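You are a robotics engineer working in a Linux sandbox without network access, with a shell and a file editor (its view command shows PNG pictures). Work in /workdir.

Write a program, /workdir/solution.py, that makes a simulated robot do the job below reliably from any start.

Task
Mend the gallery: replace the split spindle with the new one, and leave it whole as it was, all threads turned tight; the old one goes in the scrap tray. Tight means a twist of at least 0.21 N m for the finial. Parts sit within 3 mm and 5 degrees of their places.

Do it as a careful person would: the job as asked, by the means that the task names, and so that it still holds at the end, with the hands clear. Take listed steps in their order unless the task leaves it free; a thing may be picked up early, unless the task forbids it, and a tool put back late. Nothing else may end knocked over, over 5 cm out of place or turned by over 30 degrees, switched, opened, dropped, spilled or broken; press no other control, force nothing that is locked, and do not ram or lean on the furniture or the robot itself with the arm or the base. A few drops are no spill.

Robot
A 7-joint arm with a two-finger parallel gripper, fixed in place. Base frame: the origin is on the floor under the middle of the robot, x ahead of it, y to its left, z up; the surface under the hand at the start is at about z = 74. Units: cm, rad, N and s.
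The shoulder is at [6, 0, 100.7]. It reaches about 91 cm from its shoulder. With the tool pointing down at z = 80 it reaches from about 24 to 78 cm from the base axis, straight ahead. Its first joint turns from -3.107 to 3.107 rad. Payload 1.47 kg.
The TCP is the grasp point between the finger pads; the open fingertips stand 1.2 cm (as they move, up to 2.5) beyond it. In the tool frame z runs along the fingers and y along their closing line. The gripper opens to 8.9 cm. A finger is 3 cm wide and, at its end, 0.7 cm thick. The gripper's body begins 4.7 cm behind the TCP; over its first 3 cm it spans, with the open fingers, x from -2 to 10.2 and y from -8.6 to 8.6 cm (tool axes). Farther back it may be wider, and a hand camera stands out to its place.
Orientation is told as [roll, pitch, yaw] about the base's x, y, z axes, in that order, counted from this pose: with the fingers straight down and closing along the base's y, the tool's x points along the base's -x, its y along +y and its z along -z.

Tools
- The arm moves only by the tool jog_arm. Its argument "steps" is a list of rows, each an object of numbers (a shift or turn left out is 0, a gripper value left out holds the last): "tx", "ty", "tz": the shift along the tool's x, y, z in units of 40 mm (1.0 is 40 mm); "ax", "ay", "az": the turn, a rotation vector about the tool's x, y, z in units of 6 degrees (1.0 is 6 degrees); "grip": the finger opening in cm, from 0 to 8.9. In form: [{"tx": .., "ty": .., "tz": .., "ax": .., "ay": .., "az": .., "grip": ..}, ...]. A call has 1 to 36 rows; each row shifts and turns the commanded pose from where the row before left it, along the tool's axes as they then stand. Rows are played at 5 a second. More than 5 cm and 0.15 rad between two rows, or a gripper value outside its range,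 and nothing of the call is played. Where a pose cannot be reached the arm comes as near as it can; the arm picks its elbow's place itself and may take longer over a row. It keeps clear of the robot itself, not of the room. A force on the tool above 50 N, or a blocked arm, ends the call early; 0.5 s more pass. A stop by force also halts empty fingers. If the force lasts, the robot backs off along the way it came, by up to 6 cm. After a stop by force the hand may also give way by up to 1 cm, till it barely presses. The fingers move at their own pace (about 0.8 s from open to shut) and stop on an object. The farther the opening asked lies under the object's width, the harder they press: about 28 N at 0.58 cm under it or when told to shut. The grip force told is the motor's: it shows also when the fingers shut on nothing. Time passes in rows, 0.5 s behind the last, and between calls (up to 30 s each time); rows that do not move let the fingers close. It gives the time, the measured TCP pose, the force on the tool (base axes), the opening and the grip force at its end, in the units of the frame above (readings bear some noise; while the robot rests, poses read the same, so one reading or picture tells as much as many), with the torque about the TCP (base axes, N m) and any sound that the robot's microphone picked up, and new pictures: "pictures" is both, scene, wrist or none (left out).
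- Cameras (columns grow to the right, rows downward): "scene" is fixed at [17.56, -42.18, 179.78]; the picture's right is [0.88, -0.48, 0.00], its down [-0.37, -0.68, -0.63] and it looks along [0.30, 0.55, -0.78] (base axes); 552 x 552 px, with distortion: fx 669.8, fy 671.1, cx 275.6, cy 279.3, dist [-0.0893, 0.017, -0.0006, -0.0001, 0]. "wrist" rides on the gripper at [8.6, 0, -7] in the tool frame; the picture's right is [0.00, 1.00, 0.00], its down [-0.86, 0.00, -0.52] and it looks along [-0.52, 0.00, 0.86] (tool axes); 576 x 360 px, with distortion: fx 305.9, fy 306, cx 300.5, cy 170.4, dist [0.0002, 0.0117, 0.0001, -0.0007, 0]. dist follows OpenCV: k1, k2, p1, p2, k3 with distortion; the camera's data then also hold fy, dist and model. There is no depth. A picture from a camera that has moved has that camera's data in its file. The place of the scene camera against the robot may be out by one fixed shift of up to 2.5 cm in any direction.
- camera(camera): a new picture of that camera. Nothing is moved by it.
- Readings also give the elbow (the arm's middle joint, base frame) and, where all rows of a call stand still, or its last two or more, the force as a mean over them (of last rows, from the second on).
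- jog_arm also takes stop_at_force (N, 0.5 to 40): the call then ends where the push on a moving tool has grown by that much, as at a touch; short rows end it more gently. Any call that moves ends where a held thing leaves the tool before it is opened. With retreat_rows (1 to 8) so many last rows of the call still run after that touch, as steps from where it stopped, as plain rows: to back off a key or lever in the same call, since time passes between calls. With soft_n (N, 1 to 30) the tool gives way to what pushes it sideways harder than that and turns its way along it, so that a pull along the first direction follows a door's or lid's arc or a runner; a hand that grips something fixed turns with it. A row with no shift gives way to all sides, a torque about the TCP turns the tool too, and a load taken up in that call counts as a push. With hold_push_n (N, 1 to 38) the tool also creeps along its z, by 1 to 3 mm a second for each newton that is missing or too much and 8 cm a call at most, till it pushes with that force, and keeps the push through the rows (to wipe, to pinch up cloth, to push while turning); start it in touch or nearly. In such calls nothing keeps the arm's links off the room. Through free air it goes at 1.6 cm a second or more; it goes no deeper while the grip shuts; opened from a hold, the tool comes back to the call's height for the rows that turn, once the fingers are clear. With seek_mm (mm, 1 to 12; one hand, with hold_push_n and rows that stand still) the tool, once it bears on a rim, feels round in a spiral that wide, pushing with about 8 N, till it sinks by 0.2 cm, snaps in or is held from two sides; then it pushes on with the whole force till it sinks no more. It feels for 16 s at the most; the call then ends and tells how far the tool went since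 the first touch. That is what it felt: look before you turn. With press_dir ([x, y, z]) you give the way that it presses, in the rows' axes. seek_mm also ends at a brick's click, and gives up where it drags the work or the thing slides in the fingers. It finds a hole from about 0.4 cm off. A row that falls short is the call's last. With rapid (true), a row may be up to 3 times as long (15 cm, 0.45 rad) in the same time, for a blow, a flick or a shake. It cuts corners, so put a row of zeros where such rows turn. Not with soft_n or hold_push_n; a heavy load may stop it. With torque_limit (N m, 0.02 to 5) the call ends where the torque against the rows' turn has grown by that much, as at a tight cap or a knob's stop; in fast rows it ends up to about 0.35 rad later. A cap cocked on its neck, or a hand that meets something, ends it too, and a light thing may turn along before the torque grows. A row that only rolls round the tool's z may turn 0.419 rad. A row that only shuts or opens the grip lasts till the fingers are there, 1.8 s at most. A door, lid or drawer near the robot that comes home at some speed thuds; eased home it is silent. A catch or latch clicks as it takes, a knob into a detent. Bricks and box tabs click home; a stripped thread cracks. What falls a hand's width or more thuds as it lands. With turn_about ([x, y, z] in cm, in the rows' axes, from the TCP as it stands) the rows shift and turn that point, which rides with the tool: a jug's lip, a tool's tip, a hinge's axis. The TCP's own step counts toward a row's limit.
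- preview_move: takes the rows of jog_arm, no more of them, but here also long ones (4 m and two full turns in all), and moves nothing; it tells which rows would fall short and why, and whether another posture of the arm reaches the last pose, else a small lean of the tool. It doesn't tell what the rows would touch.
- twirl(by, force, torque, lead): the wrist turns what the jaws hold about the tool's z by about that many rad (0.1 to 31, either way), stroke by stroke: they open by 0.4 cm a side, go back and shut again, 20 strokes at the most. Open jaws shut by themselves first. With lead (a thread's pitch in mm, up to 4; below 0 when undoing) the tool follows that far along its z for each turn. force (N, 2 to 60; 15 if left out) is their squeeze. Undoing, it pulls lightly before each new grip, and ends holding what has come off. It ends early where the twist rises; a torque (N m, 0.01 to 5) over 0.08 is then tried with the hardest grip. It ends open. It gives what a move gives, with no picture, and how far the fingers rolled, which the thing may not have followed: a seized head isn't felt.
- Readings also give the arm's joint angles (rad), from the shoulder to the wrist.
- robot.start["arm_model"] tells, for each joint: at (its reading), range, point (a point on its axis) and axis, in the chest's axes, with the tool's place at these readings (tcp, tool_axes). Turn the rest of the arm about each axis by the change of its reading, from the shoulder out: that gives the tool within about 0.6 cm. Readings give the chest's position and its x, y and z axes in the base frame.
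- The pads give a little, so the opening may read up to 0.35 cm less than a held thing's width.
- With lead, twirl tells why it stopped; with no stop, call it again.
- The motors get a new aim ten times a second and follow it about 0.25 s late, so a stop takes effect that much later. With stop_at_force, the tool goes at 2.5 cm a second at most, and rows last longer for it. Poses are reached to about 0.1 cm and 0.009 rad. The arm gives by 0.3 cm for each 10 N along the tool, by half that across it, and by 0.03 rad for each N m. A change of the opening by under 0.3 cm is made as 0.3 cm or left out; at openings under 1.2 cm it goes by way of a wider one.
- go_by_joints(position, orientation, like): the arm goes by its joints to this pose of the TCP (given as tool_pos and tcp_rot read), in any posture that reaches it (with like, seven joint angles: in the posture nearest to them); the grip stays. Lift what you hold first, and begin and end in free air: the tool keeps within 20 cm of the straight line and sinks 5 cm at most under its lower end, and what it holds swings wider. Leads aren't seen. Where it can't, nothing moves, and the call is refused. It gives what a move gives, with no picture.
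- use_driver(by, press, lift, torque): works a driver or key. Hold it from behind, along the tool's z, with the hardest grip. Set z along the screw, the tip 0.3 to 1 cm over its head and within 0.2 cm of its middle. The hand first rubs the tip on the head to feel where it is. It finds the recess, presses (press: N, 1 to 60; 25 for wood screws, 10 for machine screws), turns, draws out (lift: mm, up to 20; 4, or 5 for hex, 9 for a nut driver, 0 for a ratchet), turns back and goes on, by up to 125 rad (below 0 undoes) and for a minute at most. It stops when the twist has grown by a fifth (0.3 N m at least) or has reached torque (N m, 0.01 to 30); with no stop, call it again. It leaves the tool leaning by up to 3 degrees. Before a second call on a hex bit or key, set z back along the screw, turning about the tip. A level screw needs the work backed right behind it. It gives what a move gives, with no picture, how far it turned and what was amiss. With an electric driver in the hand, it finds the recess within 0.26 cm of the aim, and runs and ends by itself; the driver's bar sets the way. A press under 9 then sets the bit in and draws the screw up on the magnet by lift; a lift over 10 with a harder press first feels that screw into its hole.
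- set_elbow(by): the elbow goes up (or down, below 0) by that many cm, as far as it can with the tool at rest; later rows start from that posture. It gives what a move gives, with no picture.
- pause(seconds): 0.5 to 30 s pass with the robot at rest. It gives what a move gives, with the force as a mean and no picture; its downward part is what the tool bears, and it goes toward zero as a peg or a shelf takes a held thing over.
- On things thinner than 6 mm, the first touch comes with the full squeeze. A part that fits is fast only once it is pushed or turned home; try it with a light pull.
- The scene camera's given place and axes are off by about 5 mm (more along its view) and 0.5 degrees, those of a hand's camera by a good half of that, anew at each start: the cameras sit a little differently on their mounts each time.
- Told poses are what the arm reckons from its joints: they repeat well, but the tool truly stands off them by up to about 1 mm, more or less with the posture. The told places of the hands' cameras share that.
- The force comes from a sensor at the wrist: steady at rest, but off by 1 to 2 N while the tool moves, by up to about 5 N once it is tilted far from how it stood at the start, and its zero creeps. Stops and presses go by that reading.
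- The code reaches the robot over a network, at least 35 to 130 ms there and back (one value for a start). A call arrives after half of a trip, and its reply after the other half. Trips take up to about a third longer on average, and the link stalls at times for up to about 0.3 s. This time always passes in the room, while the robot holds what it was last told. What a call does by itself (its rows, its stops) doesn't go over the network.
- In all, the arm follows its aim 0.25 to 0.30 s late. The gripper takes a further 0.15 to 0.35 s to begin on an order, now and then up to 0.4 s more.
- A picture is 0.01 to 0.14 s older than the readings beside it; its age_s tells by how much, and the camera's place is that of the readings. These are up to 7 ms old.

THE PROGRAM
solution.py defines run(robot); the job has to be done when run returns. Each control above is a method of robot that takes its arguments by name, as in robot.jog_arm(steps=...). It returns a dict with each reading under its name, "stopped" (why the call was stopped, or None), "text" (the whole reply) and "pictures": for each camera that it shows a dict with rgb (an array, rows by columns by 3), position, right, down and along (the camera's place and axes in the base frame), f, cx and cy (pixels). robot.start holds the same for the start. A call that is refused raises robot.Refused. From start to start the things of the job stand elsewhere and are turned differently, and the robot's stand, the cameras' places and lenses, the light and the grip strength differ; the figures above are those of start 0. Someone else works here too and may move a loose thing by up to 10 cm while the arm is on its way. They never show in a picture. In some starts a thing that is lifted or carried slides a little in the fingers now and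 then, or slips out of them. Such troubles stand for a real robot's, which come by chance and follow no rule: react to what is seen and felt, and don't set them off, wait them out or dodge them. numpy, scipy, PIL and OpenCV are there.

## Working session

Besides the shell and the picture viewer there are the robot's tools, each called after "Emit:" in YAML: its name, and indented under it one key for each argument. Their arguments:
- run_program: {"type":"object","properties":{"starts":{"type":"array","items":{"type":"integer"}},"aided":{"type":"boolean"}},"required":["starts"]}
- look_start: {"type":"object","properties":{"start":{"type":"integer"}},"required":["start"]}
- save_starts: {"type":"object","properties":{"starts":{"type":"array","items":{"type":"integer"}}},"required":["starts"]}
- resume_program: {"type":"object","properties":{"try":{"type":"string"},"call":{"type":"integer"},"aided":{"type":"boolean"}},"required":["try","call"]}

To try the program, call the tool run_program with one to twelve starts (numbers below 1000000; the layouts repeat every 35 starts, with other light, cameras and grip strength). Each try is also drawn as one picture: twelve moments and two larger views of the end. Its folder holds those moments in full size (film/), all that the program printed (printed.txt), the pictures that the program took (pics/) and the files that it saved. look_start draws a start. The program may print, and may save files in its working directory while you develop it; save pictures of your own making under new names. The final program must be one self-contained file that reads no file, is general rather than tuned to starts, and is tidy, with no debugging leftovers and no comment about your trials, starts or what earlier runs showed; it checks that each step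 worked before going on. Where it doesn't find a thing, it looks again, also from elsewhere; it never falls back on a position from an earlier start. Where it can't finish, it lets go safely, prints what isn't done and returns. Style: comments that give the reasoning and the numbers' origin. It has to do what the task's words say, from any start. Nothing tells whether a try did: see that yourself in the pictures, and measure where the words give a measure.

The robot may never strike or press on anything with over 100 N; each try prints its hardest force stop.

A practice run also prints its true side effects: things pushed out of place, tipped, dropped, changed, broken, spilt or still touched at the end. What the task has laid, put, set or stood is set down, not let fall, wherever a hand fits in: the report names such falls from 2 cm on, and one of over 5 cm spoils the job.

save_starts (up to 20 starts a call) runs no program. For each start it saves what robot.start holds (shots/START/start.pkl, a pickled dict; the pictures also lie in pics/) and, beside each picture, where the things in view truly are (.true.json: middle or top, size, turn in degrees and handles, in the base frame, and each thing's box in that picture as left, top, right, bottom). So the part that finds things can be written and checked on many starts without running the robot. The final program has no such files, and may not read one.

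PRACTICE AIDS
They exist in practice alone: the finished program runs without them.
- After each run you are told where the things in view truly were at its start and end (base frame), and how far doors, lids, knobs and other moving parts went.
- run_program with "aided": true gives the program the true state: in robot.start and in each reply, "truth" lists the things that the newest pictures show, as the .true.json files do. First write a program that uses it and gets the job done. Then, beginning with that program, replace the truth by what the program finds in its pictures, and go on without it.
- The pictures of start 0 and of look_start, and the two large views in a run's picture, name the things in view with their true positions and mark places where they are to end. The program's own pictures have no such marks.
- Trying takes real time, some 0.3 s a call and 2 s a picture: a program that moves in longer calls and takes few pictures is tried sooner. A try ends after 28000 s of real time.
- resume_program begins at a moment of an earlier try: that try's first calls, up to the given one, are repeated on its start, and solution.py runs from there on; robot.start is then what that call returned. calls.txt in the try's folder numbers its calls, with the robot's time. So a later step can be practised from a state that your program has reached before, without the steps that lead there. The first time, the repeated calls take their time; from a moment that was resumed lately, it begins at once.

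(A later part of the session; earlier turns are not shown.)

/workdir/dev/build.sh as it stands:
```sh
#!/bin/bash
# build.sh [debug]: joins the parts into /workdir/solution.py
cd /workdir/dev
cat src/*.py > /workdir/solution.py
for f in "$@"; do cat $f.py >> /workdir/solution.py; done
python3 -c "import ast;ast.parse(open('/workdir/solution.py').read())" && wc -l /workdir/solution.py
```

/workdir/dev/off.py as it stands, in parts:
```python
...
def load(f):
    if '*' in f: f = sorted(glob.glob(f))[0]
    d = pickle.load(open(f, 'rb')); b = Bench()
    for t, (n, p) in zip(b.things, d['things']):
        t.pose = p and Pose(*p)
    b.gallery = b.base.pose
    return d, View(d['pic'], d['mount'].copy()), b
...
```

Emit:
run_program:
  starts: [159,160,161,162,163,164,165,166,167,168,169,170]

```text
start 159: the program ran to its end; ended at 895 s after 515 calls; force stops 0; side effects: none; picture: runs/089_start159/film.png
truly, at the start (base frame, cm): spindle middle [58.0, 31.0, 78.5], turned -90.0 degrees; spindle middle [58.0, 26.0, 78.5], turned -90.0 degrees; spindle middle [58.0, 21.0, 78.5], turned -90.0 degrees; spindle middle [63.5, 49.4, 78.7], turned -113.0 degrees; spindle middle [58.0, 11.0, 78.5], turned -90.0 degrees; top rail middle [58.0, 21.0, 82.0], turned -90.0 degrees; capping middle [58.0, 21.0, 83.2], turned -90.0 degrees; finial middle [58.0, 36.0, 85.7], turned -90.0 degrees; finial middle [58.0, 6.0, 85.7], turned -90.0 degrees; split spindle middle [58.0, 16.0, 78.5], turned -90.0 degrees; scrap tray top [62.0, -9.0, 74.4], turned -90.0 degrees
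truly, at the end (base frame, cm): spindle middle [58.0, 31.0, 78.5], turned -90.0 degrees; spindle middle [58.0, 26.0, 78.5], turned -90.0 degrees; spindle middle [58.0, 21.0, 78.5], turned -90.0 degrees; spindle middle [58.0, 16.0, 78.5], turned -154.0 degrees; spindle middle [58.0, 11.0, 78.5], turned -90.0 degrees; capping middle [58.0, 21.0, 83.2], turned -90.0 degrees; finial middle [58.0, 36.0, 85.7], turned 43.0 degrees; finial middle [58.0, 6.0, 85.7], turned 54.0 degrees; split spindle middle [60.2, -8.9, 75.3], turned -90.0 degrees; scrap tray top [62.1, -9.0, 74.4], turned -90.0 degrees; spindle block middle [63.5, 49.4, 75.2], turned -108.0 degrees; scrap tray middle [62.1, -9.0, 75.7], turned -90.0 degrees; leaflet middle [87.5, 19.4, 87.3], turned -78.0 degrees

start 160: the program ran to its end; ended at 857 s after 461 calls; force stops 1, the hardest at 50 N; side effects: none; picture: runs/089_start160/film.png
truly, at the start (base frame, cm): spindle middle [70.0, -19.1, 78.5], turned -135.0 degrees; spindle middle [66.5, -22.6, 78.5], turned -135.0 degrees; spindle middle [62.9, -26.2, 78.5], turned -135.0 degrees; spindle middle [87.1, -12.4, 78.7], turned -151.0 degrees; spindle middle [55.9, -33.2, 78.5], turned -135.0 degrees; top rail middle [62.9, -26.2, 82.0], turned -135.0 degrees; capping middle [62.9, -26.2, 83.2], turned -135.0 degrees; finial middle [73.5, -15.5, 85.7], turned -135.0 degrees; finial middle [52.3, -36.8, 85.7], turned -135.0 degrees; split spindle middle [59.4, -29.7, 78.5], turned -135.0 degrees; scrap tray top [44.6, -50.2, 74.4], turned -135.0 degrees
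truly, at the end (base frame, cm): spindle middle [70.0, -19.1, 78.5], turned -135.0 degrees; spindle middle [66.5, -22.6, 78.5], turned -135.0 degrees; spindle middle [62.9, -26.2, 78.5], turned -135.0 degrees; spindle middle [59.4, -29.7, 78.5], turned 174.0 degrees; spindle middle [55.9, -33.2, 78.5], turned -135.0 degrees; capping middle [63.0, -26.1, 83.2], turned -135.0 degrees; finial middle [73.5, -15.5, 85.7], turned -13.0 degrees; finial middle [52.3, -36.8, 85.7], turned -11.0 degrees; split spindle middle [43.4, -49.2, 75.3], turned -135.0 degrees; scrap tray top [44.6, -50.3, 74.4], turned -135.0 degrees; spindle block middle [87.1, -12.4, 75.2], turned -146.0 degrees; scrap tray middle [44.6, -50.3, 75.7], turned -135.0 degrees; leaflet middle [74.1, -52.5, 87.3], turned -140.0 degrees
Mishap: the fingers met something over the top rail.

start 161: the program ran to its end; ended at 849 s after 462 calls; force stops 0; side effects: none; picture: runs/089_start161/film.png
truly, at the start (base frame, cm): spindle middle [53.0, 41.0, 78.5], turned -90.0 degrees; spindle middle [53.0, 36.0, 78.5], turned -90.0 degrees; spindle middle [53.0, 31.0, 78.5], turned -90.0 degrees; spindle middle [58.0, 56.0, 78.7], turned -92.0 degrees; spindle middle [53.0, 21.0, 78.5], turned -90.0 degrees; top rail middle [53.0, 31.0, 82.0], turned -90.0 degrees; capping middle [53.0, 31.0, 83.2], turned -90.0 degrees; finial middle [53.0, 46.0, 85.7], turned -90.0 degrees; finial middle [53.0, 16.0, 85.7], turned -90.0 degrees; split spindle middle [53.0, 26.0, 78.5], turned -90.0 degrees; scrap tray top [57.0, 1.0, 74.4], turned -90.0 degrees; scrap tray middle [57.0, 1.0, 75.7], turned -90.0 degrees
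truly, at the end (base frame, cm): spindle middle [53.0, 41.0, 78.5], turned -90.0 degrees; spindle middle [53.0, 36.0, 78.5], turned -90.0 degrees; spindle middle [53.0, 31.0, 78.5], turned -90.0 degrees; spindle middle [53.0, 26.0, 78.5], turned -139.0 degrees; spindle middle [53.0, 21.0, 78.5], turned -90.0 degrees; top rail middle [52.9, 30.9, 82.0], turned -90.0 degrees; capping middle [53.1, 31.1, 83.2], turned -90.0 degrees; finial middle [53.0, 46.0, 85.7], turned -60.0 degrees; finial middle [53.0, 16.0, 85.7], turned 24.0 degrees; split spindle middle [55.3, 1.0, 75.3], turned -90.0 degrees; scrap tray top [57.0, 1.0, 74.4], turned -90.0 degrees; spindle block middle [58.0, 56.0, 75.2], turned -87.0 degrees; scrap tray middle [57.0, 1.0, 75.7], turned -90.0 degrees

start 162: the program ran to its end; ended at 1161 s after 546 calls; force stops 0; side effects: none; picture: runs/089_start162/film.png
truly, at the start (base frame, cm): spindle middle [73.5, -1.4, 78.5], turned -135.0 degrees; spindle middle [70.0, -4.9, 78.5], turned -135.0 degrees; spindle middle [66.5, -8.5, 78.5], turned -135.0 degrees; spindle middle [71.0, 11.1, 78.7], turned -150.0 degrees; spindle middle [59.4, -15.5, 78.5], turned -135.0 degrees; top rail middle [66.5, -8.5, 82.0], turned -135.0 degrees; capping middle [66.5, -8.5, 83.2], turned -135.0 degrees; finial middle [77.1, 2.1, 85.7], turned -135.0 degrees; finial middle [55.9, -19.1, 85.7], turned -135.0 degrees; split spindle middle [62.9, -12.0, 78.5], turned -135.0 degrees; scrap tray top [48.1, -32.5, 74.4], turned -135.0 degrees
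truly, at the end (base frame, cm): spindle middle [73.5, -1.4, 78.5], turned -135.0 degrees; spindle middle [70.0, -4.9, 78.5], turned -135.0 degrees; spindle middle [66.5, -8.5, 78.5], turned -135.0 degrees; spindle middle [62.9, -12.0, 78.5], turned 156.0 degrees; spindle middle [59.4, -15.6, 78.5], turned -135.0 degrees; capping middle [66.4, -8.5, 83.2], turned -135.0 degrees; finial middle [77.1, 2.1, 85.7], turned -40.0 degrees; finial middle [55.9, -19.1, 85.7], turned -33.0 degrees; split spindle middle [47.2, -31.7, 75.3], turned -135.0 degrees; scrap tray top [48.2, -32.5, 74.4], turned -135.0 degrees; spindle block middle [70.9, 11.1, 75.2], turned -145.0 degrees; scrap tray middle [48.2, -32.5, 75.7], turned -135.0 degrees; leaflet middle [89.9, -26.3, 87.3], turned -122.0 degrees
Mishap: the top rail has slipped out of the fingers.

start 163: the program ran to its end; ended at 1056 s after 517 calls; force stops 0; side effects: none; picture: runs/089_start163/film.png
truly, at the start (base frame, cm): spindle middle [63.0, 41.0, 78.5], turned -90.0 degrees; spindle middle [63.0, 36.0, 78.5], turned -90.0 degrees; spindle middle [63.0, 31.0, 78.5], turned -90.0 degrees; spindle middle [67.9, 58.8, 78.7], turned -105.0 degrees; spindle middle [63.0, 21.0, 78.5], turned -90.0 degrees; top rail middle [63.0, 31.0, 82.0], turned -90.0 degrees; capping middle [63.0, 31.0, 83.2], turned -90.0 degrees; finial middle [63.0, 46.0, 85.7], turned -90.0 degrees; finial middle [63.0, 16.0, 85.7], turned -90.0 degrees; split spindle middle [63.0, 26.0, 78.5], turned -90.0 degrees; scrap tray top [67.0, 1.0, 74.4], turned -90.0 degrees
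truly, at the end (base frame, cm): spindle middle [63.0, 41.0, 78.5], turned -90.0 degrees; spindle middle [63.0, 36.0, 78.5], turned -90.0 degrees; spindle middle [63.0, 31.0, 78.5], turned -90.0 degrees; spindle middle [63.0, 26.0, 78.5], turned -149.0 degrees; spindle middle [63.0, 21.0, 78.5], turned -90.0 degrees; top rail middle [63.0, 30.9, 82.0], turned -90.0 degrees; capping middle [63.0, 30.9, 83.2], turned -90.0 degrees; finial middle [63.0, 46.0, 85.7], turned 122.0 degrees; finial middle [63.0, 16.0, 85.7], turned 29.0 degrees; split spindle middle [65.4, 1.1, 75.3], turned -90.0 degrees; scrap tray top [67.0, 1.0, 74.4], turned -90.0 degrees; spindle block middle [67.9, 58.8, 75.2], turned -100.0 degrees; scrap tray middle [67.0, 1.0, 75.7], turned -90.0 degrees

start 164: the program ran to its end; ended at 1034 s after 507 calls; force stops 0; side effects: none; picture: runs/089_start164/film.png
truly, at the start (base frame, cm): spindle middle [63.0, 41.0, 78.5], turned -90.0 degrees; spindle middle [63.0, 36.0, 78.5], turned -90.0 degrees; spindle middle [63.0, 31.0, 78.5], turned -90.0 degrees; spindle middle [71.4, 49.5, 78.7], turned -125.0 degrees; spindle middle [63.0, 21.0, 78.5], turned -90.0 degrees; top rail middle [63.0, 31.0, 82.0], turned -90.0 degrees; capping middle [63.0, 31.0, 83.2], turned -90.0 degrees; finial middle [63.0, 46.0, 85.7], turned -90.0 degrees; finial middle [63.0, 16.0, 85.7], turned -90.0 degrees; split spindle middle [63.0, 26.0, 78.5], turned -90.0 degrees; scrap tray top [67.0, 1.0, 74.4], turned -90.0 degrees
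truly, at the end (base frame, cm): spindle middle [63.0, 41.0, 78.5], turned -90.0 degrees; spindle middle [63.0, 36.0, 78.5], turned -90.0 degrees; spindle middle [63.0, 31.0, 78.5], turned -90.0 degrees; spindle middle [63.0, 26.0, 78.5], turned -161.0 degrees; spindle middle [63.0, 21.0, 78.5], turned -90.0 degrees; top rail middle [63.0, 31.0, 82.0], turned -90.0 degrees; capping middle [63.1, 31.0, 83.2], turned -90.0 degrees; finial middle [63.0, 46.0, 85.7], turned 28.0 degrees; finial middle [63.0, 16.0, 85.7], turned 51.0 degrees; split spindle middle [65.6, 1.0, 75.3], turned -90.0 degrees; scrap tray top [67.1, 1.0, 74.4], turned -90.0 degrees; spindle block middle [71.4, 49.5, 75.2], turned -120.0 degrees; scrap tray middle [67.1, 1.0, 75.7], turned -90.0 degrees

start 165: the program ran to its end; ended at 1037 s after 519 calls; force stops 0; side effects: none; picture: runs/089_start165/film.png
truly, at the start (base frame, cm): spindle middle [58.0, 46.0, 78.5], turned -90.0 degrees; spindle middle [58.0, 41.0, 78.5], turned -90.0 degrees; spindle middle [58.0, 36.0, 78.5], turned -90.0 degrees; spindle middle [43.9, 51.6, 78.7], turned -61.0 degrees; spindle middle [58.0, 26.0, 78.5], turned -90.0 degrees; top rail middle [58.0, 36.0, 82.0], turned -90.0 degrees; capping middle [58.0, 36.0, 83.2], turned -90.0 degrees; finial middle [58.0, 51.0, 85.7], turned -90.0 degrees; finial middle [58.0, 21.0, 85.7], turned -90.0 degrees; split spindle middle [58.0, 31.0, 78.5], turned -90.0 degrees; scrap tray top [62.0, 6.0, 74.4], turned -90.0 degrees
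truly, at the end (base frame, cm): spindle middle [58.0, 46.0, 78.5], turned -90.0 degrees; spindle middle [58.0, 41.0, 78.5], turned -90.0 degrees; spindle middle [58.0, 36.0, 78.5], turned -90.0 degrees; spindle middle [58.0, 31.0, 78.5], turned -114.0 degrees; spindle middle [58.0, 26.0, 78.5], turned -90.0 degrees; top rail middle [58.0, 36.0, 82.0], turned -90.0 degrees; capping middle [58.1, 35.9, 83.2], turned -90.0 degrees; finial middle [58.0, 51.0, 85.7], turned 28.0 degrees; finial middle [58.0, 21.0, 85.7], turned 45.0 degrees; split spindle middle [60.3, 6.0, 75.3], turned -90.0 degrees; scrap tray top [62.1, 6.0, 74.4], turned -90.0 degrees; spindle block middle [43.9, 51.6, 75.2], turned -56.0 degrees; scrap tray middle [62.1, 6.0, 75.7], turned -90.0 degrees

start 166: the program ran to its end; ended at 830 s after 451 calls; force stops 0; side effects: none; picture: runs/089_start166/film.png
truly, at the start (base frame, cm): spindle middle [48.0, 46.0, 78.5], turned -90.0 degrees; spindle middle [48.0, 41.0, 78.5], turned -90.0 degrees; spindle middle [48.0, 36.0, 78.5], turned -90.0 degrees; spindle middle [36.2, 52.1, 78.7], turned -68.0 degrees; spindle middle [48.0, 26.0, 78.5], turned -90.0 degrees; top rail middle [48.0, 36.0, 82.0], turned -90.0 degrees; capping middle [48.0, 36.0, 83.2], turned -90.0 degrees; finial middle [48.0, 51.0, 85.7], turned -90.0 degrees; finial middle [48.0, 21.0, 85.7], turned -90.0 degrees; split spindle middle [48.0, 31.0, 78.5], turned -90.0 degrees; scrap tray top [52.0, 6.0, 74.4], turned -90.0 degrees; scrap tray middle [52.0, 6.0, 75.7], turned -90.0 degrees; spindle block middle [36.2, 52.1, 75.2], turned -63.0 degrees
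truly, at the end (base frame, cm): spindle middle [48.0, 46.0, 78.5], turned -90.0 degrees; spindle middle [48.0, 41.0, 78.5], turned -90.0 degrees; spindle middle [48.0, 36.0, 78.5], turned -90.0 degrees; spindle middle [48.0, 31.0, 78.5], turned -129.0 degrees; spindle middle [48.0, 26.0, 78.5], turned -90.0 degrees; top rail middle [47.9, 35.9, 82.0], turned -90.0 degrees; capping middle [48.1, 35.9, 83.2], turned -90.0 degrees; finial middle [48.0, 51.0, 85.7], turned 27.0 degrees; finial middle [48.0, 21.0, 85.7], turned 29.0 degrees; split spindle middle [50.3, 6.0, 75.3], turned -90.0 degrees; scrap tray top [52.0, 6.0, 74.4], turned -90.0 degrees; spindle block middle [36.2, 52.1, 75.2], turned -63.0 degrees; scrap tray middle [52.0, 6.0, 75.7], turned -90.0 degrees

start 167: the program ran to its end; ended at 1050 s after 534 calls; force stops 0; side effects: none; picture: runs/089_start167/film.png
truly, at the start (base frame, cm): spindle middle [58.0, 46.0, 78.5], turned -90.0 degrees; spindle middle [58.0, 41.0, 78.5], turned -90.0 degrees; spindle middle [58.0, 36.0, 78.5], turned -90.0 degrees; spindle middle [50.4, 61.1, 78.7], turned -98.0 degrees; spindle middle [58.0, 26.0, 78.5], turned -90.0 degrees; top rail middle [58.0, 36.0, 82.0], turned -90.0 degrees; capping middle [58.0, 36.0, 83.2], turned -90.0 degrees; finial middle [58.0, 51.0, 85.7], turned -90.0 degrees; finial middle [58.0, 21.0, 85.7], turned -90.0 degrees; split spindle middle [58.0, 31.0, 78.5], turned -90.0 degrees; scrap tray top [62.0, 6.0, 74.4], turned -90.0 degrees; scrap tray middle [62.0, 6.0, 75.7], turned -90.0 degrees
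truly, at the end (base frame, cm): spindle middle [58.0, 46.0, 78.5], turned -90.0 degrees; spindle middle [58.0, 41.0, 78.5], turned -90.0 degrees; spindle middle [58.0, 36.0, 78.5], turned -90.0 degrees; spindle middle [58.0, 31.0, 78.5], turned -152.0 degrees; spindle middle [58.0, 26.0, 78.5], turned -90.0 degrees; top rail middle [58.1, 35.9, 82.0], turned -90.0 degrees; capping middle [58.0, 36.0, 83.2], turned -90.0 degrees; finial middle [58.0, 51.0, 85.7], turned 10.0 degrees; finial middle [58.0, 21.0, 85.7], turned 26.0 degrees; split spindle middle [60.2, 5.9, 75.3], turned -90.0 degrees; scrap tray top [62.1, 6.0, 74.4], turned -90.0 degrees; spindle block middle [50.4, 61.1, 75.2], turned -93.0 degrees; scrap tray middle [62.1, 6.0, 75.7], turned -90.0 degrees; leaflet middle [86.2, 38.7, 87.3], turned -74.0 degrees

start 168: the program ran to its end; ended at 1092 s after 546 calls; force stops 0; side effects: none; picture: runs/089_start168/film.png
truly, at the start (base frame, cm): spindle middle [68.0, 31.0, 78.5], turned -90.0 degrees; spindle middle [68.0, 26.0, 78.5], turned -90.0 degrees; spindle middle [68.0, 21.0, 78.5], turned -90.0 degrees; spindle middle [63.8, 47.8, 78.7], turned -100.0 degrees; spindle middle [68.0, 11.0, 78.5], turned -90.0 degrees; top rail middle [68.0, 21.0, 82.0], turned -90.0 degrees; capping middle [68.0, 21.0, 83.2], turned -90.0 degrees; finial middle [68.0, 36.0, 85.7], turned -90.0 degrees; finial middle [68.0, 6.0, 85.7], turned -90.0 degrees; split spindle middle [68.0, 16.0, 78.5], turned -90.0 degrees; scrap tray top [72.0, -9.0, 74.4], turned -90.0 degrees; scrap tray middle [72.0, -9.0, 75.7], turned -90.0 degrees
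truly, at the end (base frame, cm): spindle middle [68.0, 31.0, 78.5], turned -90.0 degrees; spindle middle [68.0, 26.0, 78.5], turned -90.0 degrees; spindle middle [68.0, 21.0, 78.5], turned -90.0 degrees; spindle middle [68.0, 16.0, 78.5], turned -139.0 degrees; spindle middle [68.0, 11.0, 78.5], turned -90.0 degrees; top rail middle [68.1, 21.1, 82.0], turned -90.0 degrees; capping middle [68.1, 21.0, 83.2], turned -90.0 degrees; finial middle [68.0, 36.0, 85.7], turned 10.0 degrees; finial middle [68.0, 6.0, 85.7], turned 64.0 degrees; split spindle middle [70.3, -8.9, 75.3], turned -90.0 degrees; scrap tray top [72.0, -9.0, 74.4], turned -90.0 degrees; spindle block middle [63.9, 47.8, 75.2], turned -95.0 degrees; scrap tray middle [72.0, -9.0, 75.7], turned -90.0 degrees; leaflet middle [96.4, 21.6, 87.3], turned -109.0 degrees
Mishap: the finial has to be gripped another way.

start 169: the program ran to its end; ended at 867 s after 451 calls; force stops 0; side effects: none; picture: runs/089_start169/film.png
truly, at the start (base frame, cm): spindle middle [58.0, 41.0, 78.5], turned -90.0 degrees; spindle middle [58.0, 36.0, 78.5], turned -90.0 degrees; spindle middle [58.0, 31.0, 78.5], turned -90.0 degrees; spindle middle [46.0, 50.6, 78.7], turned -85.0 degrees; spindle middle [58.0, 21.0, 78.5], turned -90.0 degrees; top rail middle [58.0, 31.0, 82.0], turned -90.0 degrees; capping middle [58.0, 31.0, 83.2], turned -90.0 degrees; finial middle [58.0, 46.0, 85.7], turned -90.0 degrees; finial middle [58.0, 16.0, 85.7], turned -90.0 degrees; split spindle middle [58.0, 26.0, 78.5], turned -90.0 degrees; scrap tray top [62.0, 1.0, 74.4], turned -90.0 degrees
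truly, at the end (base frame, cm): spindle middle [58.0, 41.0, 78.5], turned -90.0 degrees; spindle middle [58.0, 36.0, 78.5], turned -90.0 degrees; spindle middle [58.0, 31.0, 78.5], turned -90.0 degrees; spindle middle [58.0, 26.0, 78.5], turned -126.0 degrees; spindle middle [58.0, 21.0, 78.5], turned -90.0 degrees; capping middle [58.0, 31.0, 83.2], turned -90.0 degrees; finial middle [58.0, 46.0, 85.7], turned 12.0 degrees; finial middle [58.0, 16.0, 85.7], turned 42.0 degrees; split spindle middle [60.1, 0.9, 75.3], turned -90.0 degrees; scrap tray top [62.1, 1.0, 74.4], turned -90.0 degrees; spindle block middle [46.0, 50.6, 75.2], turned -80.0 degrees; scrap tray middle [62.1, 1.0, 75.7], turned -90.0 degrees; leaflet middle [88.0, 28.2, 87.3], turned -96.0 degrees

start 170: the program ran to its end; ended at 819 s after 430 calls; force stops 0; side effects: none; picture: runs/089_start170/film.png
truly, at the start (base frame, cm): spindle middle [58.0, 36.0, 78.5], turned -90.0 degrees; spindle middle [58.0, 31.0, 78.5], turned -90.0 degrees; spindle middle [58.0, 26.0, 78.5], turned -90.0 degrees; spindle middle [63.8, 51.3, 78.7], turned -71.0 degrees; spindle middle [58.0, 16.0, 78.5], turned -90.0 degrees; top rail middle [58.0, 26.0, 82.0], turned -90.0 degrees; capping middle [58.0, 26.0, 83.2], turned -90.0 degrees; finial middle [58.0, 41.0, 85.7], turned -90.0 degrees; finial middle [58.0, 11.0, 85.7], turned -90.0 degrees; split spindle middle [58.0, 21.0, 78.5], turned -90.0 degrees; scrap tray top [62.0, -4.0, 74.4], turned -90.0 degrees; scrap tray middle [62.0, -4.0, 75.7], turned -90.0 degrees
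truly, at the end (base frame, cm): spindle middle [58.0, 36.0, 78.5], turned -90.0 degrees; spindle middle [58.0, 31.0, 78.5], turned -90.0 degrees; spindle middle [58.0, 26.0, 78.5], turned -90.0 degrees; spindle middle [58.0, 21.0, 78.5], turned -112.0 degrees; spindle middle [58.0, 16.0, 78.5], turned -90.0 degrees; top rail middle [58.0, 26.1, 82.0], turned -90.0 degrees; capping middle [58.1, 26.0, 83.2], turned -90.0 degrees; finial middle [58.0, 41.0, 85.7], turned 26.0 degrees; finial middle [58.0, 11.0, 85.7], turned 9.0 degrees; split spindle middle [60.3, -4.0, 75.3], turned -91.0 degrees; scrap tray top [62.1, -4.0, 74.4], turned -90.0 degrees; spindle block middle [63.8, 51.3, 75.2], turned -66.0 degrees; scrap tray middle [62.1, -4.0, 75.7], turned -90.0 degrees; leaflet middle [84.4, 17.5, 87.3], turned -91.0 degrees
```

```bash
cd /workdir/runs/089_start160; ls . pics film | head -120; cat printed.txt; grep -n -i -E "stop|force" calls.txt | head; cat calls.txt | sed -n 205,275p | tr '\n' ';'
```

```text
.:
calls.txt
film
film.png
pics
printed.txt
solution.py

film:
00_0s.png
01_27s.png
02_73s.png
03_100s.png
04_145s.png
05_191s.png
06_275s.png
07_340s.png
08_478s.png
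09_597s.png
10_777s.png
11_857s.png

pics:
000_scene.json
000_scene.png
000_wrist.json
000_wrist.png
006_wrist.json
006_wrist.png
010_wrist.json
010_wrist.png
014_wrist.json
014_wrist.png
017_wrist.json
017_wrist.png
021_wrist.json
021_wrist.png
025_wrist.json
025_wrist.png
192_wrist.json
192_wrist.png
195_wrist.json
195_wrist.png
209_wrist.json
209_wrist.png
216_wrist.json
216_wrist.png
220_wrist.json
220_wrist.png
223_wrist.json
223_wrist.png
249_wrist.json
249_wrist.png
252_wrist.json
252_wrist.png
263_wrist.json
263_wrist.png
266_wrist.json
266_wrist.png
269_wrist.json
269_wrist.png
294_wrist.json
294_wrist.png
298_wrist.json
298_wrist.png
320_wrist.json
320_wrist.png
323_wrist.json
323_wrist.png
414_wrist.json
414_wrist.png
417_wrist.json
417_wrist.png
511_wrist.json
511_wrist.png
Mishap: the fingers met something over the top rail.
205 422.9 s jog_arm;206 425.2 s jog_arm;207 426.7 s jog_arm;208 427.9 s jog_arm;209 430.0 s jog_arm;210 431.3 s jog_arm;211 431.4 s camera;212 435.7 s jog_arm;213 437.0 s jog_arm;214 437.1 s camera;215 438.0 s jog_arm;216 439.3 s jog_arm;217 440.1 s jog_arm;218 441.4 s jog_arm;219 442.2 s jog_arm;220 444.2 s jog_arm;221 445.3 s jog_arm;222 449.5 s jog_arm;223 450.8 s jog_arm;224 450.9 s camera;225 453.0 s jog_arm;226 454.2 s jog_arm;227 454.4 s camera;228 458.7 s jog_arm;229 459.9 s jog_arm;230 460.1 s camera;231 461.0 s jog_arm;232 462.2 s jog_arm;233 463.1 s jog_arm;234 464.4 s jog_arm;235 465.2 s jog_arm;236 467.3 s jog_arm;237 468.5 s jog_arm;238 470.0 s jog_arm;239 471.4 s jog_arm;240 474.3 s jog_arm;241 478.1 s jog_arm;242 479.0 s jog_arm;243 479.9 s jog_arm;244 481.1 s jog_arm;245 481.9 s jog_arm;246 483.2 s jog_arm;247 484.1 s jog_arm;248 490.9 s jog_arm;249 495.4 s jog_arm;250 496.7 s jog_arm;251 498.0 s jog_arm;252 501.8 s jog_arm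;253 503.1 s jog_arm;254 503.2 s camera;255 507.5 s jog_arm;256 508.8 s jog_arm;257 508.9 s camera;258 509.9 s jog_arm;259 511.1 s jog_arm;260 513.0 s jog_arm;261 514.2 s jog_arm;262 516.2 s jog_arm;263 517.6 s jog_arm;264 521.3 s jog_arm;265 525.1 s jog_arm;266 526.0 s jog_arm;267 526.9 s jog_arm;268 528.1 s jog_arm;269 529.0 s jog_arm;270 530.2 s jog_arm;271 537.1 s jog_arm;272 540.6 s jog_arm;273 541.5 s jog_arm;274 543.0 s jog_arm;275 544.2 s jog_arm;
```

View /workdir/runs/089_start160/film.png

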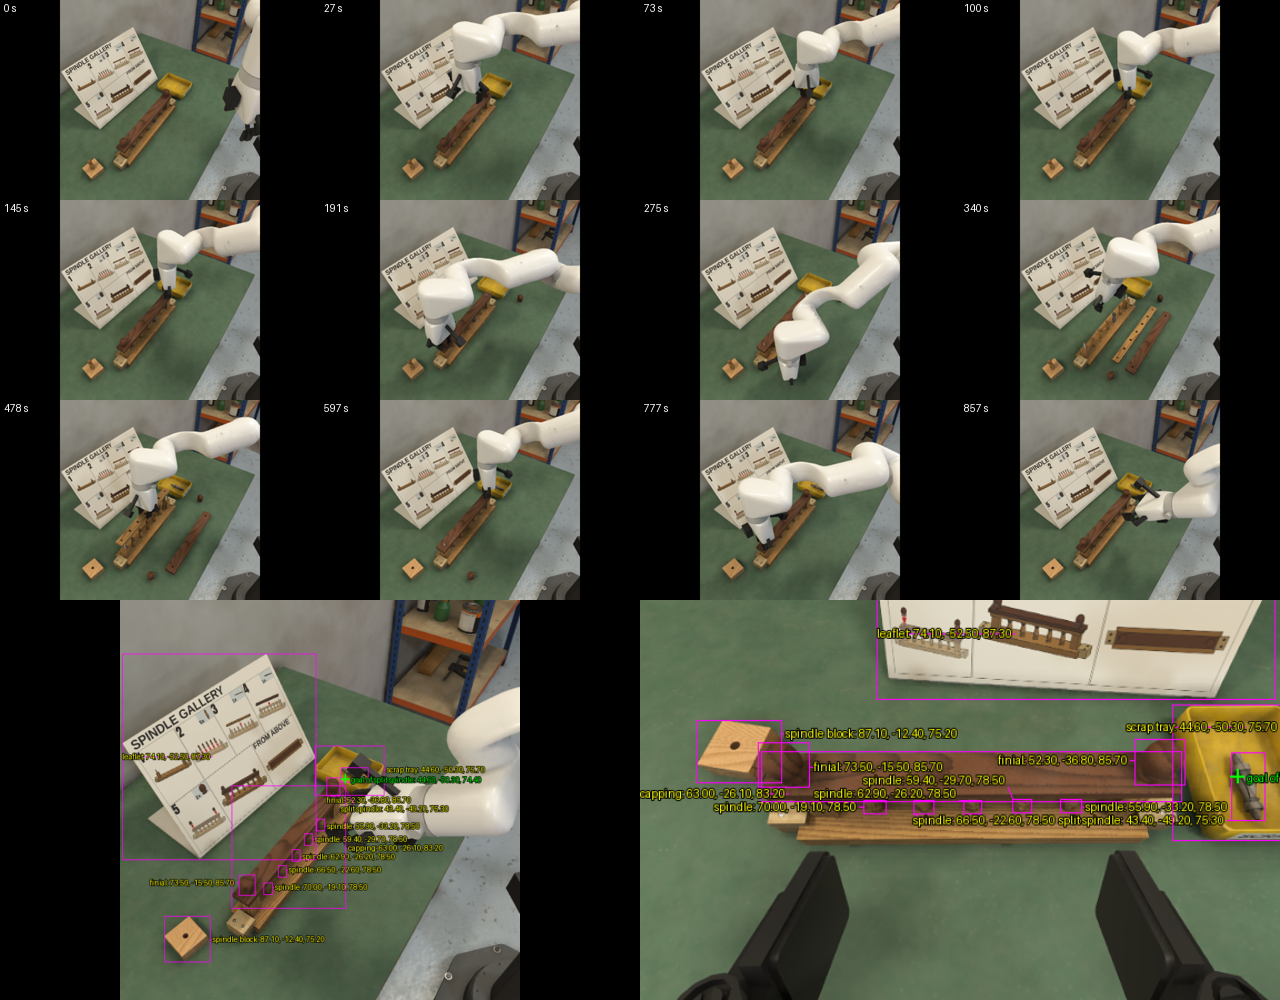

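```bash
cd /workdir/runs/089_start160; python3 - <<'E'
from PIL import Image
import json
ims=[Image.open(f'pics/{n}_wrist.png') for n in ('249','252','263','266')]
w,h=ims[0].size; m=Image.new('RGB',(2*w,2*h))
for i,im in enumerate(ims): m.paste(im,((i%2)*w,(i//2)*h))
m.save('/workdir/dev/m160.png')
for n in ('249','252','263','266','269'): print(n,json.load(open(f'pics/{n}_wrist.json')).get('position'))
E
```

```text
249 [50.7, -22.86, 100.53]
252 [56.76, -16.58, 89.04]
263 [50.88, -22.77, 100.55]
266 [59.15, -19.53, 100.54]
269 [65.13, -13.42, 89.1]
```

View /workdir/dev/m160.png

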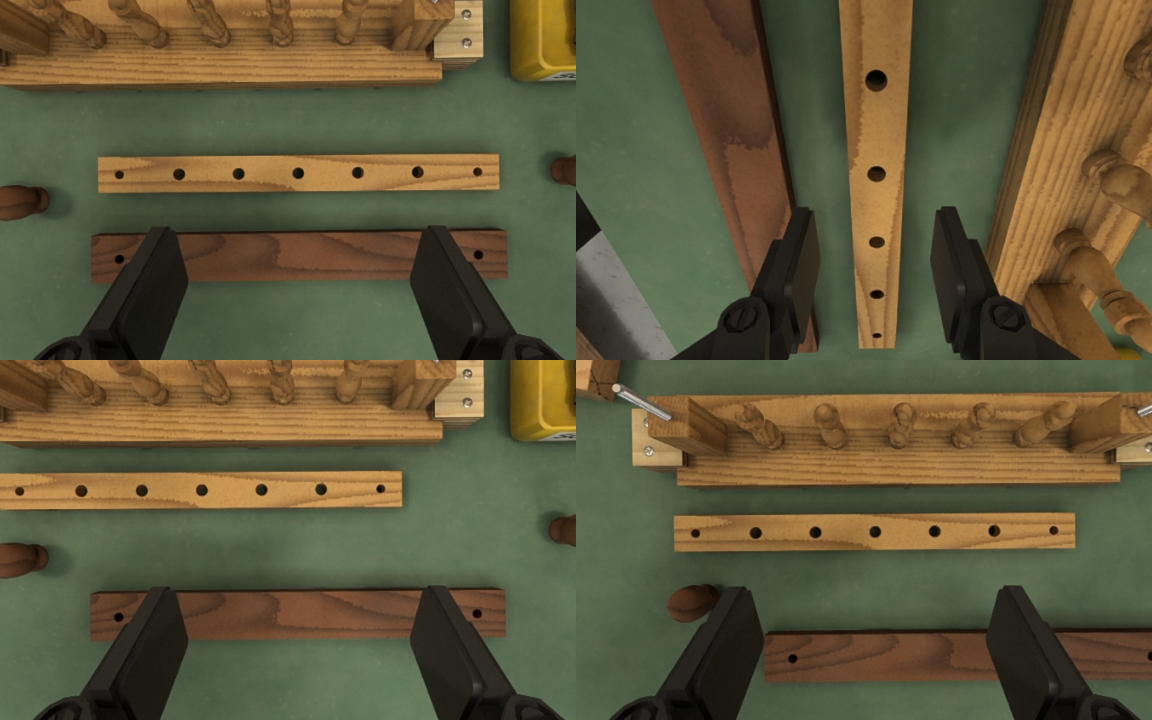

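```bash
cd /workdir; cat > solution.py <<'E'
def run(robot):
    print(robot.start["text"])
E
```

```text
(no output)
```

Emit:
resume_program:
  try: "089_start160"
  call: 220

```text
start 160: the program ran to its end; ended at 444 s after 0 calls; force stops 0; side effects: gallery rail is still touched; picture: runs/090_start160/film.png
truly, at the start (base frame, cm): spindle middle [70.0, -19.1, 78.5], turned -135.0 degrees; spindle middle [66.5, -22.6, 78.5], turned -135.0 degrees; spindle middle [62.9, -26.2, 78.5], turned -135.0 degrees; spindle middle [87.1, -12.4, 78.7], turned -151.0 degrees; spindle middle [55.9, -33.2, 78.5], turned -135.0 degrees; top rail middle [62.9, -26.2, 82.0], turned -135.0 degrees; capping middle [62.9, -26.2, 83.2], turned -135.0 degrees; finial middle [73.5, -15.5, 85.7], turned -135.0 degrees; finial middle [52.3, -36.8, 85.7], turned -135.0 degrees; split spindle middle [59.4, -29.7, 78.5], turned -135.0 degrees; scrap tray top [44.6, -50.2, 74.4], turned -135.0 degrees
truly, at the end (base frame, cm): spindle middle [70.0, -19.1, 78.5], turned -135.0 degrees; spindle middle [66.5, -22.6, 78.5], turned -135.0 degrees; spindle middle [62.9, -26.2, 78.5], turned -135.0 degrees; spindle middle [59.4, -29.7, 78.5], turned 172.0 degrees; spindle middle [55.9, -33.2, 78.5], turned -135.0 degrees; top rail middle [59.0, -19.5, 74.6], turned -135.0 degrees; capping middle [45.9, -17.7, 74.6], turned -135.0 degrees; finial middle [65.6, -5.0, 75.9], turned -136.0 degrees; scrap tray middle [44.6, -50.3, 75.7], turned -135.0 degrees; leaflet middle [74.1, -52.5, 87.3], turned -140.0 degrees; spindle block middle [87.1, -12.4, 75.2], turned -146.0 degrees
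t: 444.2
tool_pos: [50.7, -22.69, 77.46]
tcp_rot: [0.007, 0.002, -2.36]
ft_force: [-0.1, 0.0, 0.0]
moment: [-0.02, 0.03, 0.0]
finger_gap: 4.76
grip_force: 0.0
joint angles: [-0.546, 0.403, 0.079, 2.126, -0.056, 0.607, -1.213]
elbow: [20.11, -8.1, 125.59]
joints allow a turn about the tool's z of: [5.061, -2.443]
chest position: [0.01, 0.01, 100.69]
chest axes: [[1.0, 0.0, 0.0], [0.0, 1.0, 0.0], [0.0, 0.0, 1.0]]
stopped in row 6: the force on the tool changed by as much as was asked; the commanded pose now lies on the row's line, as far along as the tool got
```

Emit:
resume_program:
  try: "089_start160"
  call: 219

```text
start 160: the program ran to its end; ended at 442 s after 0 calls; force stops 0; side effects: none; picture: runs/091_start160/film.png
truly, at the start (base frame, cm): spindle middle [70.0, -19.1, 78.5], turned -135.0 degrees; spindle middle [66.5, -22.6, 78.5], turned -135.0 degrees; spindle middle [62.9, -26.2, 78.5], turned -135.0 degrees; spindle middle [87.1, -12.4, 78.7], turned -151.0 degrees; spindle middle [55.9, -33.2, 78.5], turned -135.0 degrees; top rail middle [62.9, -26.2, 82.0], turned -135.0 degrees; capping middle [62.9, -26.2, 83.2], turned -135.0 degrees; finial middle [73.5, -15.5, 85.7], turned -135.0 degrees; finial middle [52.3, -36.8, 85.7], turned -135.0 degrees; split spindle middle [59.4, -29.7, 78.5], turned -135.0 degrees; scrap tray top [44.6, -50.2, 74.4], turned -135.0 degrees
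truly, at the end (base frame, cm): spindle middle [70.0, -19.1, 78.5], turned -135.0 degrees; spindle middle [66.5, -22.6, 78.5], turned -135.0 degrees; spindle middle [62.9, -26.2, 78.5], turned -135.0 degrees; spindle middle [59.4, -29.7, 78.5], turned 172.0 degrees; spindle middle [55.9, -33.2, 78.5], turned -135.0 degrees; top rail middle [59.0, -19.5, 74.6], turned -135.0 degrees; capping middle [45.9, -17.7, 74.6], turned -135.0 degrees; finial middle [65.6, -5.0, 75.9], turned -136.0 degrees; scrap tray middle [44.6, -50.3, 75.7], turned -135.0 degrees; leaflet middle [74.1, -52.5, 87.3], turned -140.0 degrees; spindle block middle [87.1, -12.4, 75.2], turned -146.0 degrees
t: 442.2
tool_pos: [50.7, -22.64, 79.64]
tcp_rot: [0.002, 0.002, -2.36]
ft_force: [-0.2, -0.1, -0.5]
moment: [0.0, -0.03, 0.01]
finger_gap: 4.76
grip_force: 0.0
joint angles: [-0.552, 0.356, 0.084, 2.117, -0.045, 0.667, -1.22]
elbow: [19.11, -7.6, 126.29]
joints allow a turn about the tool's z of: [5.061, -2.443]
chest position: [0.01, 0.01, 100.69]
chest axes: [[1.0, 0.0, 0.0], [0.0, 1.0, 0.0], [0.0, 0.0, 1.0]]
```

```bash
cd /workdir/dev; ./build.sh; md5sum ../solution.py
```

```text
1469 /workdir/solution.py
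443fa30a80d59c0bb647f6c31c1db833  ../solution.py
```

```bash
cd /workdir; md5sum solution.py dev/solution_089.py; ls runs | tail -4; grep -h -m2 "stops so far" runs/*/log.txt | cut -c1-330 | head -5; python3 - <<'E'
L=[l.split() for l in open('/workdir/runs/089_start160/calls.txt') if l.strip() and l.split()[0].isdigit()]
t=[float(l[1]) for l in L]
print(' '.join(f"{l[0]}:{l[3][0]}{b-a:.1f}" for l,a,b in zip(L[1:],t,t[1:])))
E
```

```text
443fa30a80d59c0bb647f6c31c1db833  solution.py
443fa30a80d59c0bb647f6c31c1db833  dev/solution_089.py
089_start169
089_start170
090_start160
091_start160
  #161 jog_arm 17  335.600 [57.86, 50.12, 89.44] F [-8.8, -12.3, 3.2] M [-0.3, 0.13, 0.03] gap 2.560 28.000 q [0.2, 0.9, 0.8, 1.2, -0.5, 0.9, -0.7] ['stops so far: 1, the hardest at 62 N', 'stopped in row 6: the force on the tool passed its limit at 62 N (the readings are from after the stop); the commanded pose is now the measu
TEXT 161 335.600 ['stops so far: 1, the hardest at 62 N', 'stopped in row 6: the force on the tool passed its limit at 62 N (the readings are from after the stop); the commanded pose is now the measured one']
  #220 jog_arm 1  439.000 [57.8, 31.01, 83.95] F [-0.7, -0.3, -0.3] M [0.04, -0.1, 0.01] gap 4.120 0.000 q [0.4, 0.6, 0.2, 1.6, -0.1, 1.0, -1.0] ['stops so far: 1, the hardest at 50 N', 'stopped in row 1: the force on the tool passed its limit at 50 N (the readings are from after the stop); the commanded pose is now the measured
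TEXT 220 439.000 ['stops so far: 1, the hardest at 50 N', 'stopped in row 1: the force on the tool passed its limit at 50 N (the readings are from after the stop); the commanded pose is now the measured one']
  #176 jog_arm 15  298.400 [26.67, 40.17, 84.87] F [-0.2, -0.4, 0.2] M [0.03, 0.01, 0.03] gap 4.200 0.000 q [1.5, 0.6, 0.1, 2.1, 1.9, -1.0, -0.6] ['stops so far: 1', "stopped in row 11: the arm was blocked (arm near the robot's body); the commanded pose is now the measured one"]
2:g3.7 3:j3.6 4:j1.2 5:c0.1 6:j3.1 7:j1.2 8:c0.2 9:j3.7 10:j1.2 11:c0.1 12:j2.8 13:j1.2 14:c0.2 15:j3.9 16:j1.2 17:c0.2 18:j5.8 19:j1.3 20:c0.1 21:j6.9 22:j3.2 23:j0.8 24:j8.5 25:j0.8 26:j1.3 27:j0.9 28:j1.2 29:j0.9 30:j2.0 31:j1.3 32:j1.9 33:j7.9 34:j1.3 35:j1.4 36:j3.4 37:j0.9 38:j1.2 39:j0.9 40:j1.2 41:j0.9 42:j1.4 43:j7.9 44:j1.2 45:j1.3 46:j3.5 47:j1.4 48:j3.3 49:j1.2 50:j3.3 51:j1.2 52:j3.3 53:j1.3 54:j3.2 55:j1.5 56:j3.2 57:j1.3 58:j3.3 59:j1.2 60:j3.3 61:j1.2 62:j3.3 63:j1.4 64:j3.3 65:j1.3 66:j3.2 67:j1.3 68:j3.2 69:j1.7 70:j6.7 71:j2.3 72:j2.5 73:j1.2 74:j1.3 75:j4.6 76:j1.0 77:j1.3 78:j0.8 79:j1.3 80:j0.9 81:j2.0 82:j1.3 83:j1.7 84:j7.9 85:j1.3 86:j1.2 87:j3.3 88:j0.9 89:j1.2 90:j0.9 91:j1.2 92:j0.9 93:j1.2 94:j7.9 95:j1.3 96:j1.2 97:j3.4 98:j1.3 99:j3.2 100:j1.3 101:j3.4 102:j1.5 103:j3.3 104:j1.2 105:j3.4 106:j1.2 107:j3.3 108:j1.2 109:j3.3 110:j1.4 111:j3.3 112:j1.3 113:j3.2 114:j1.5 115:j3.2 116:j1.3 117:j3.3 118:j1.2 119:j3.3 120:j1.6 121:j6.1 122:j2.5 123:j2.5 124:j1.5 125:j1.3 126:j3.2 127:j1.0 128:j1.2 129:j1.0 130:j1.3 131:j0.9 132:j2.0 133:j1.3 134:j1.4 135:j2.5 136:j3.9 137:j2.3 138:j2.6 139:j1.5 140:j1.3 141:j2.4 142:j1.0 143:j1.3 144:j0.9 145:j1.2 146:j0.9 147:j1.8 148:j1.3 149:j1.4 150:j3.1 151:j3.5 152:j2.5 153:j2.8 154:j1.3 155:j1.2 156:j4.5 157:j1.3 158:c0.1 159:j3.1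 160:j1.2 161:c0.1 162:j3.2 163:j1.0 164:j1.2 165:j0.9 166:j1.2 167:j0.9 168:j1.8 169:j1.3 170:j1.3 171:j2.0 172:j4.9 173:j1.4 174:c0.2 175:j2.3 176:j2.9 177:j1.5 178:j1.2 179:j2.5 180:j1.3 181:c0.1 182:j4.3 183:j1.3 184:c0.1 185:j2.0 186:j1.3 187:c0.1 188:j1.8 189:j2.0 190:j0.9 191:j1.2 192:j0.9 193:j1.9 194:j1.2 195:j1.5 196:j2.0 197:j5.3 198:j4.1 199:j0.9 200:j0.8 201:j1.3 202:j0.8 203:j1.3 204:j0.8 205:j7.3 206:j2.3 207:j1.5 208:j1.2 209:j2.1 210:j1.3 211:c0.1 212:j4.3 213:j1.3 214:c0.1 215:j0.9 216:j1.3 217:j0.8 218:j1.3 219:j0.8 220:j2.0 221:j1.1 222:j4.2 223:j1.3 224:c0.1 225:j2.1 226:j1.2 227:c0.2 228:j4.3 229:j1.2 230:c0.2 231:j0.9 232:j1.2 233:j0.9 234:j1.3 235:j0.8 236:j2.1 237:j1.2 238:j1.5 239:j1.4 240:j2.9 241:j3.8 242:j0.9 243:j0.9 244:j1.2 245:j0.8 246:j1.3 247:j0.9 248:j6.8 249:j4.5 250:j1.3 251:j1.3 252:j3.8 253:j1.3 254:c0.1 255:j4.3 256:j1.3 257:c0.1 258:j1.0 259:j1.2 260:j1.9 261:j1.2 262:j2.0 263:j1.4 264:j3.7 265:j3.8 266:j0.9 267:j0.9 268:j1.2 269:j0.9 270:j1.2 271:j6.9 272:j3.5 273:j0.9 274:j1.5 275:j1.2 276:j4.4 277:j1.3 278:c0.1 279:j2.5 280:j1.3 281:c0.1 282:j1.1 283:j1.2 284:j0.9 285:j1.2 286:j0.9 287:j2.0 288:j1.3 289:j1.4 290:j1.5 291:j6.5 292:j4.1 293:j0.9 294:j0.8 295:j1.3 296:j0.8 297:j1.3 298:j0.8 299:j2.1 300:j1.3 301:j0.8 302:j1.3 303:j0.9 304:j1.2 305:j0.9 306:j1.2 307:j0.9 308:j1.4 309:j3.3 310:j1.3 311:j3.2 312:j1.3 313:j3.3 314:j1.3 315:j3.2 316:j1.3 317:j3.3 318:j1.6 319:j3.4 320:j1.4 321:j3.3 322:j1.3 323:j3.4 324:j1.2 325:j3.7 326:j1.2 327:j3.3 328:j1.2 329:j3.3 330:j1.5 331:j3.2 332:j1.5 333:j3.2 334:j1.3 335:j3.2 336:j1.3 337:j2.4 338:j1.2 339:j2.2 340:j1.3 341:j2.5 342:j1.3 343:j1.0 344:j1.5 345:j2.2 346:j1.2 347:j1.3 348:j1.2 349:j1.3 350:j1.3 351:j1.4 352:j0.9 353:j0.8 354:j0.9 355:j0.8 356:j0.9 357:j0.9 358:j1.0 359:j0.8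 360:j0.9 361:j0.8 362:j0.9 363:j1.6 364:j1.2 365:j4.3 366:j1.2 367:c0.2 368:j2.5 369:j1.3 370:c0.1 371:j0.9 372:j1.3 373:j0.8 374:j1.3 375:j0.8 376:j1.9 377:j1.3 378:j1.4 379:j1.5 380:j5.8 381:j4.1 382:j0.9 383:j0.8 384:j1.3 385:j0.8 386:j1.3 387:j0.8 388:j2.2 389:j1.5 390:j0.8 391:j1.3 392:j0.8 393:j1.3 394:j0.8 395:j1.1 396:j0.8 397:j1.3 398:j3.3 399:j1.2 400:j3.5 401:j1.4 402:j4.5 403:j1.8 404:j3.2 405:j1.5 406:j3.4 407:j1.2 408:j3.3 409:j1.2 410:j3.3 411:j1.2 412:j3.3 413:j1.5 414:j3.2 415:j1.5 416:j3.2 417:j1.3 418:j3.2 419:j1.3 420:j3.4 421:j1.2 422:j3.4 423:j1.2 424:j3.4 425:j1.3 426:j2.4 427:j1.2 428:j2.1 429:j1.4 430:j2.6 431:j1.3 432:j1.2 433:j1.5 434:j2.2 435:j1.2 436:j1.3 437:j1.2 438:j1.3 439:j1.2 440:j1.5 441:j0.9 442:j0.8 443:j0.9 444:j0.8 445:j0.9 446:j0.8 447:j0.9 448:j0.9 449:j0.8 450:j0.9 451:j0.8 452:j0.9 453:j0.8 454:j0.9 455:j1.3 456:j1.2 457:j1.9 458:g3.0 459:j3.4 460:j1.3 461:c0.1
```

```bash
cd /workdir; cat > solution.py <<'E'
def run(robot):
    print(robot.start["text"])
E
```

```text
(no output)
```

Emit:
resume_program:
  try: "089_start160"
  call: 402

```text
start 160: the program ran to its end; ended at 756 s after 0 calls; force stops 1, the hardest at 50 N; side effects: none; picture: runs/092_start160/film.png
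truly, at the start (base frame, cm): spindle middle [70.0, -19.1, 78.5], turned -135.0 degrees; spindle middle [66.5, -22.6, 78.5], turned -135.0 degrees; spindle middle [62.9, -26.2, 78.5], turned -135.0 degrees; spindle middle [87.1, -12.4, 78.7], turned -151.0 degrees; spindle middle [55.9, -33.2, 78.5], turned -135.0 degrees; top rail middle [62.9, -26.2, 82.0], turned -135.0 degrees; capping middle [62.9, -26.2, 83.2], turned -135.0 degrees; finial middle [73.5, -15.5, 85.7], turned -135.0 degrees; finial middle [52.3, -36.8, 85.7], turned -135.0 degrees; split spindle middle [59.4, -29.7, 78.5], turned -135.0 degrees; scrap tray top [44.6, -50.2, 74.4], turned -135.0 degrees
truly, at the end (base frame, cm): spindle middle [70.0, -19.1, 78.5], turned -135.0 degrees; spindle middle [66.5, -22.6, 78.5], turned -135.0 degrees; spindle middle [62.9, -26.2, 78.5], turned -135.0 degrees; spindle middle [59.4, -29.7, 78.5], turned 174.0 degrees; spindle middle [55.9, -33.2, 78.5], turned -135.0 degrees; capping middle [63.0, -26.1, 83.2], turned -135.0 degrees; finial middle [64.8, -10.0, 75.3], turned -28.0 degrees; finial middle [52.3, -36.8, 85.7], turned -12.0 degrees; split spindle middle [43.4, -49.2, 75.3], turned -135.0 degrees; scrap tray top [44.6, -50.3, 74.4], turned -135.0 degrees; spindle block middle [87.1, -12.4, 75.2], turned -146.0 degrees; leaflet middle [74.1, -52.5, 87.3], turned -140.0 degrees
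t: 755.5
tool_pos: [72.28, -14.4, 86.41]
tcp_rot: [0.0, -0.011, 0.464]
ft_force: [-0.1, 0.5, -0.3]
moment: [-0.02, 0.06, 0.01]
finger_gap: 0.0
grip_force: 18.7
joint angles: [-0.319, 0.846, 0.176, 1.105, -0.134, 1.192, 2.524]
elbow: [30.41, -7.1, 116.19]
joints allow a turn about the tool's z of: [0.698, -5.934]
chest position: [0.01, 0.01, 100.69]
chest axes: [[1.0, 0.0, 0.0], [0.0, 1.0, 0.0], [0.0, 0.0, 1.0]]
stops so far: 1, the hardest at 50 N
```

```bash
cd /workdir/dev; ./build.sh; md5sum ../solution.py; grep -h "stops so far" ../runs/*/log.txt | grep -c "^  #"; grep -l "stops so far" ../runs/*/log.txt; grep -h "stops so far" ../runs/*/log.txt | grep "^  #" | grep -v "stopped in" | head -3 | cut -c1-250
```

```text
1469 /workdir/solution.py
443fa30a80d59c0bb647f6c31c1db833  ../solution.py
304
../runs/015_start5/log.txt
../runs/037_start53/log.txt
../runs/048_start201002/log.txt
  #221 jog_arm 3  440.200 [57.91, 31.04, 89.59] F [-0.4, -0.7, -0.2] M [0.11, -0.07, 0.01] gap 3.170 0.000 q [0.4, 0.5, 0.2, 1.5, -0.1, 1.1, -1.0] ['stops so far: 1, the hardest at 50 N']
  #222 jog_arm 16  444.100 [36.29, 25.11, 90.21] F [-0.5, -0.2, -0.2] M [0.01, -0.09, 0.03] gap 8.880 0.100 q [0.2, -0.5, 0.7, 2.8, -0.3, 0.4, 1.1] ['stops so far: 1, the hardest at 50 N']
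  #223 jog_arm 3  445.300 [36.29, 25.09, 90.21] F [-0.5, -0.4, -0.1] M [0.03, -0.09, 0.04] gap 8.880 0.000 q [0.2, -0.5, 0.7, 2.8, -0.3, 0.4, 1.1] ['stops so far: 1, the hardest at 50 N']
```

```bash
cd /workdir; cat > solution.py <<'E'
def run(robot):
    print(" | ".join(l for l in robot.start["text"].split("\n") if l.split(":")[0] in ("t","tool_pos","ft_force","finger_gap","stops so far") or l.startswith("stopped")))
E
```

```text
(no output)
```

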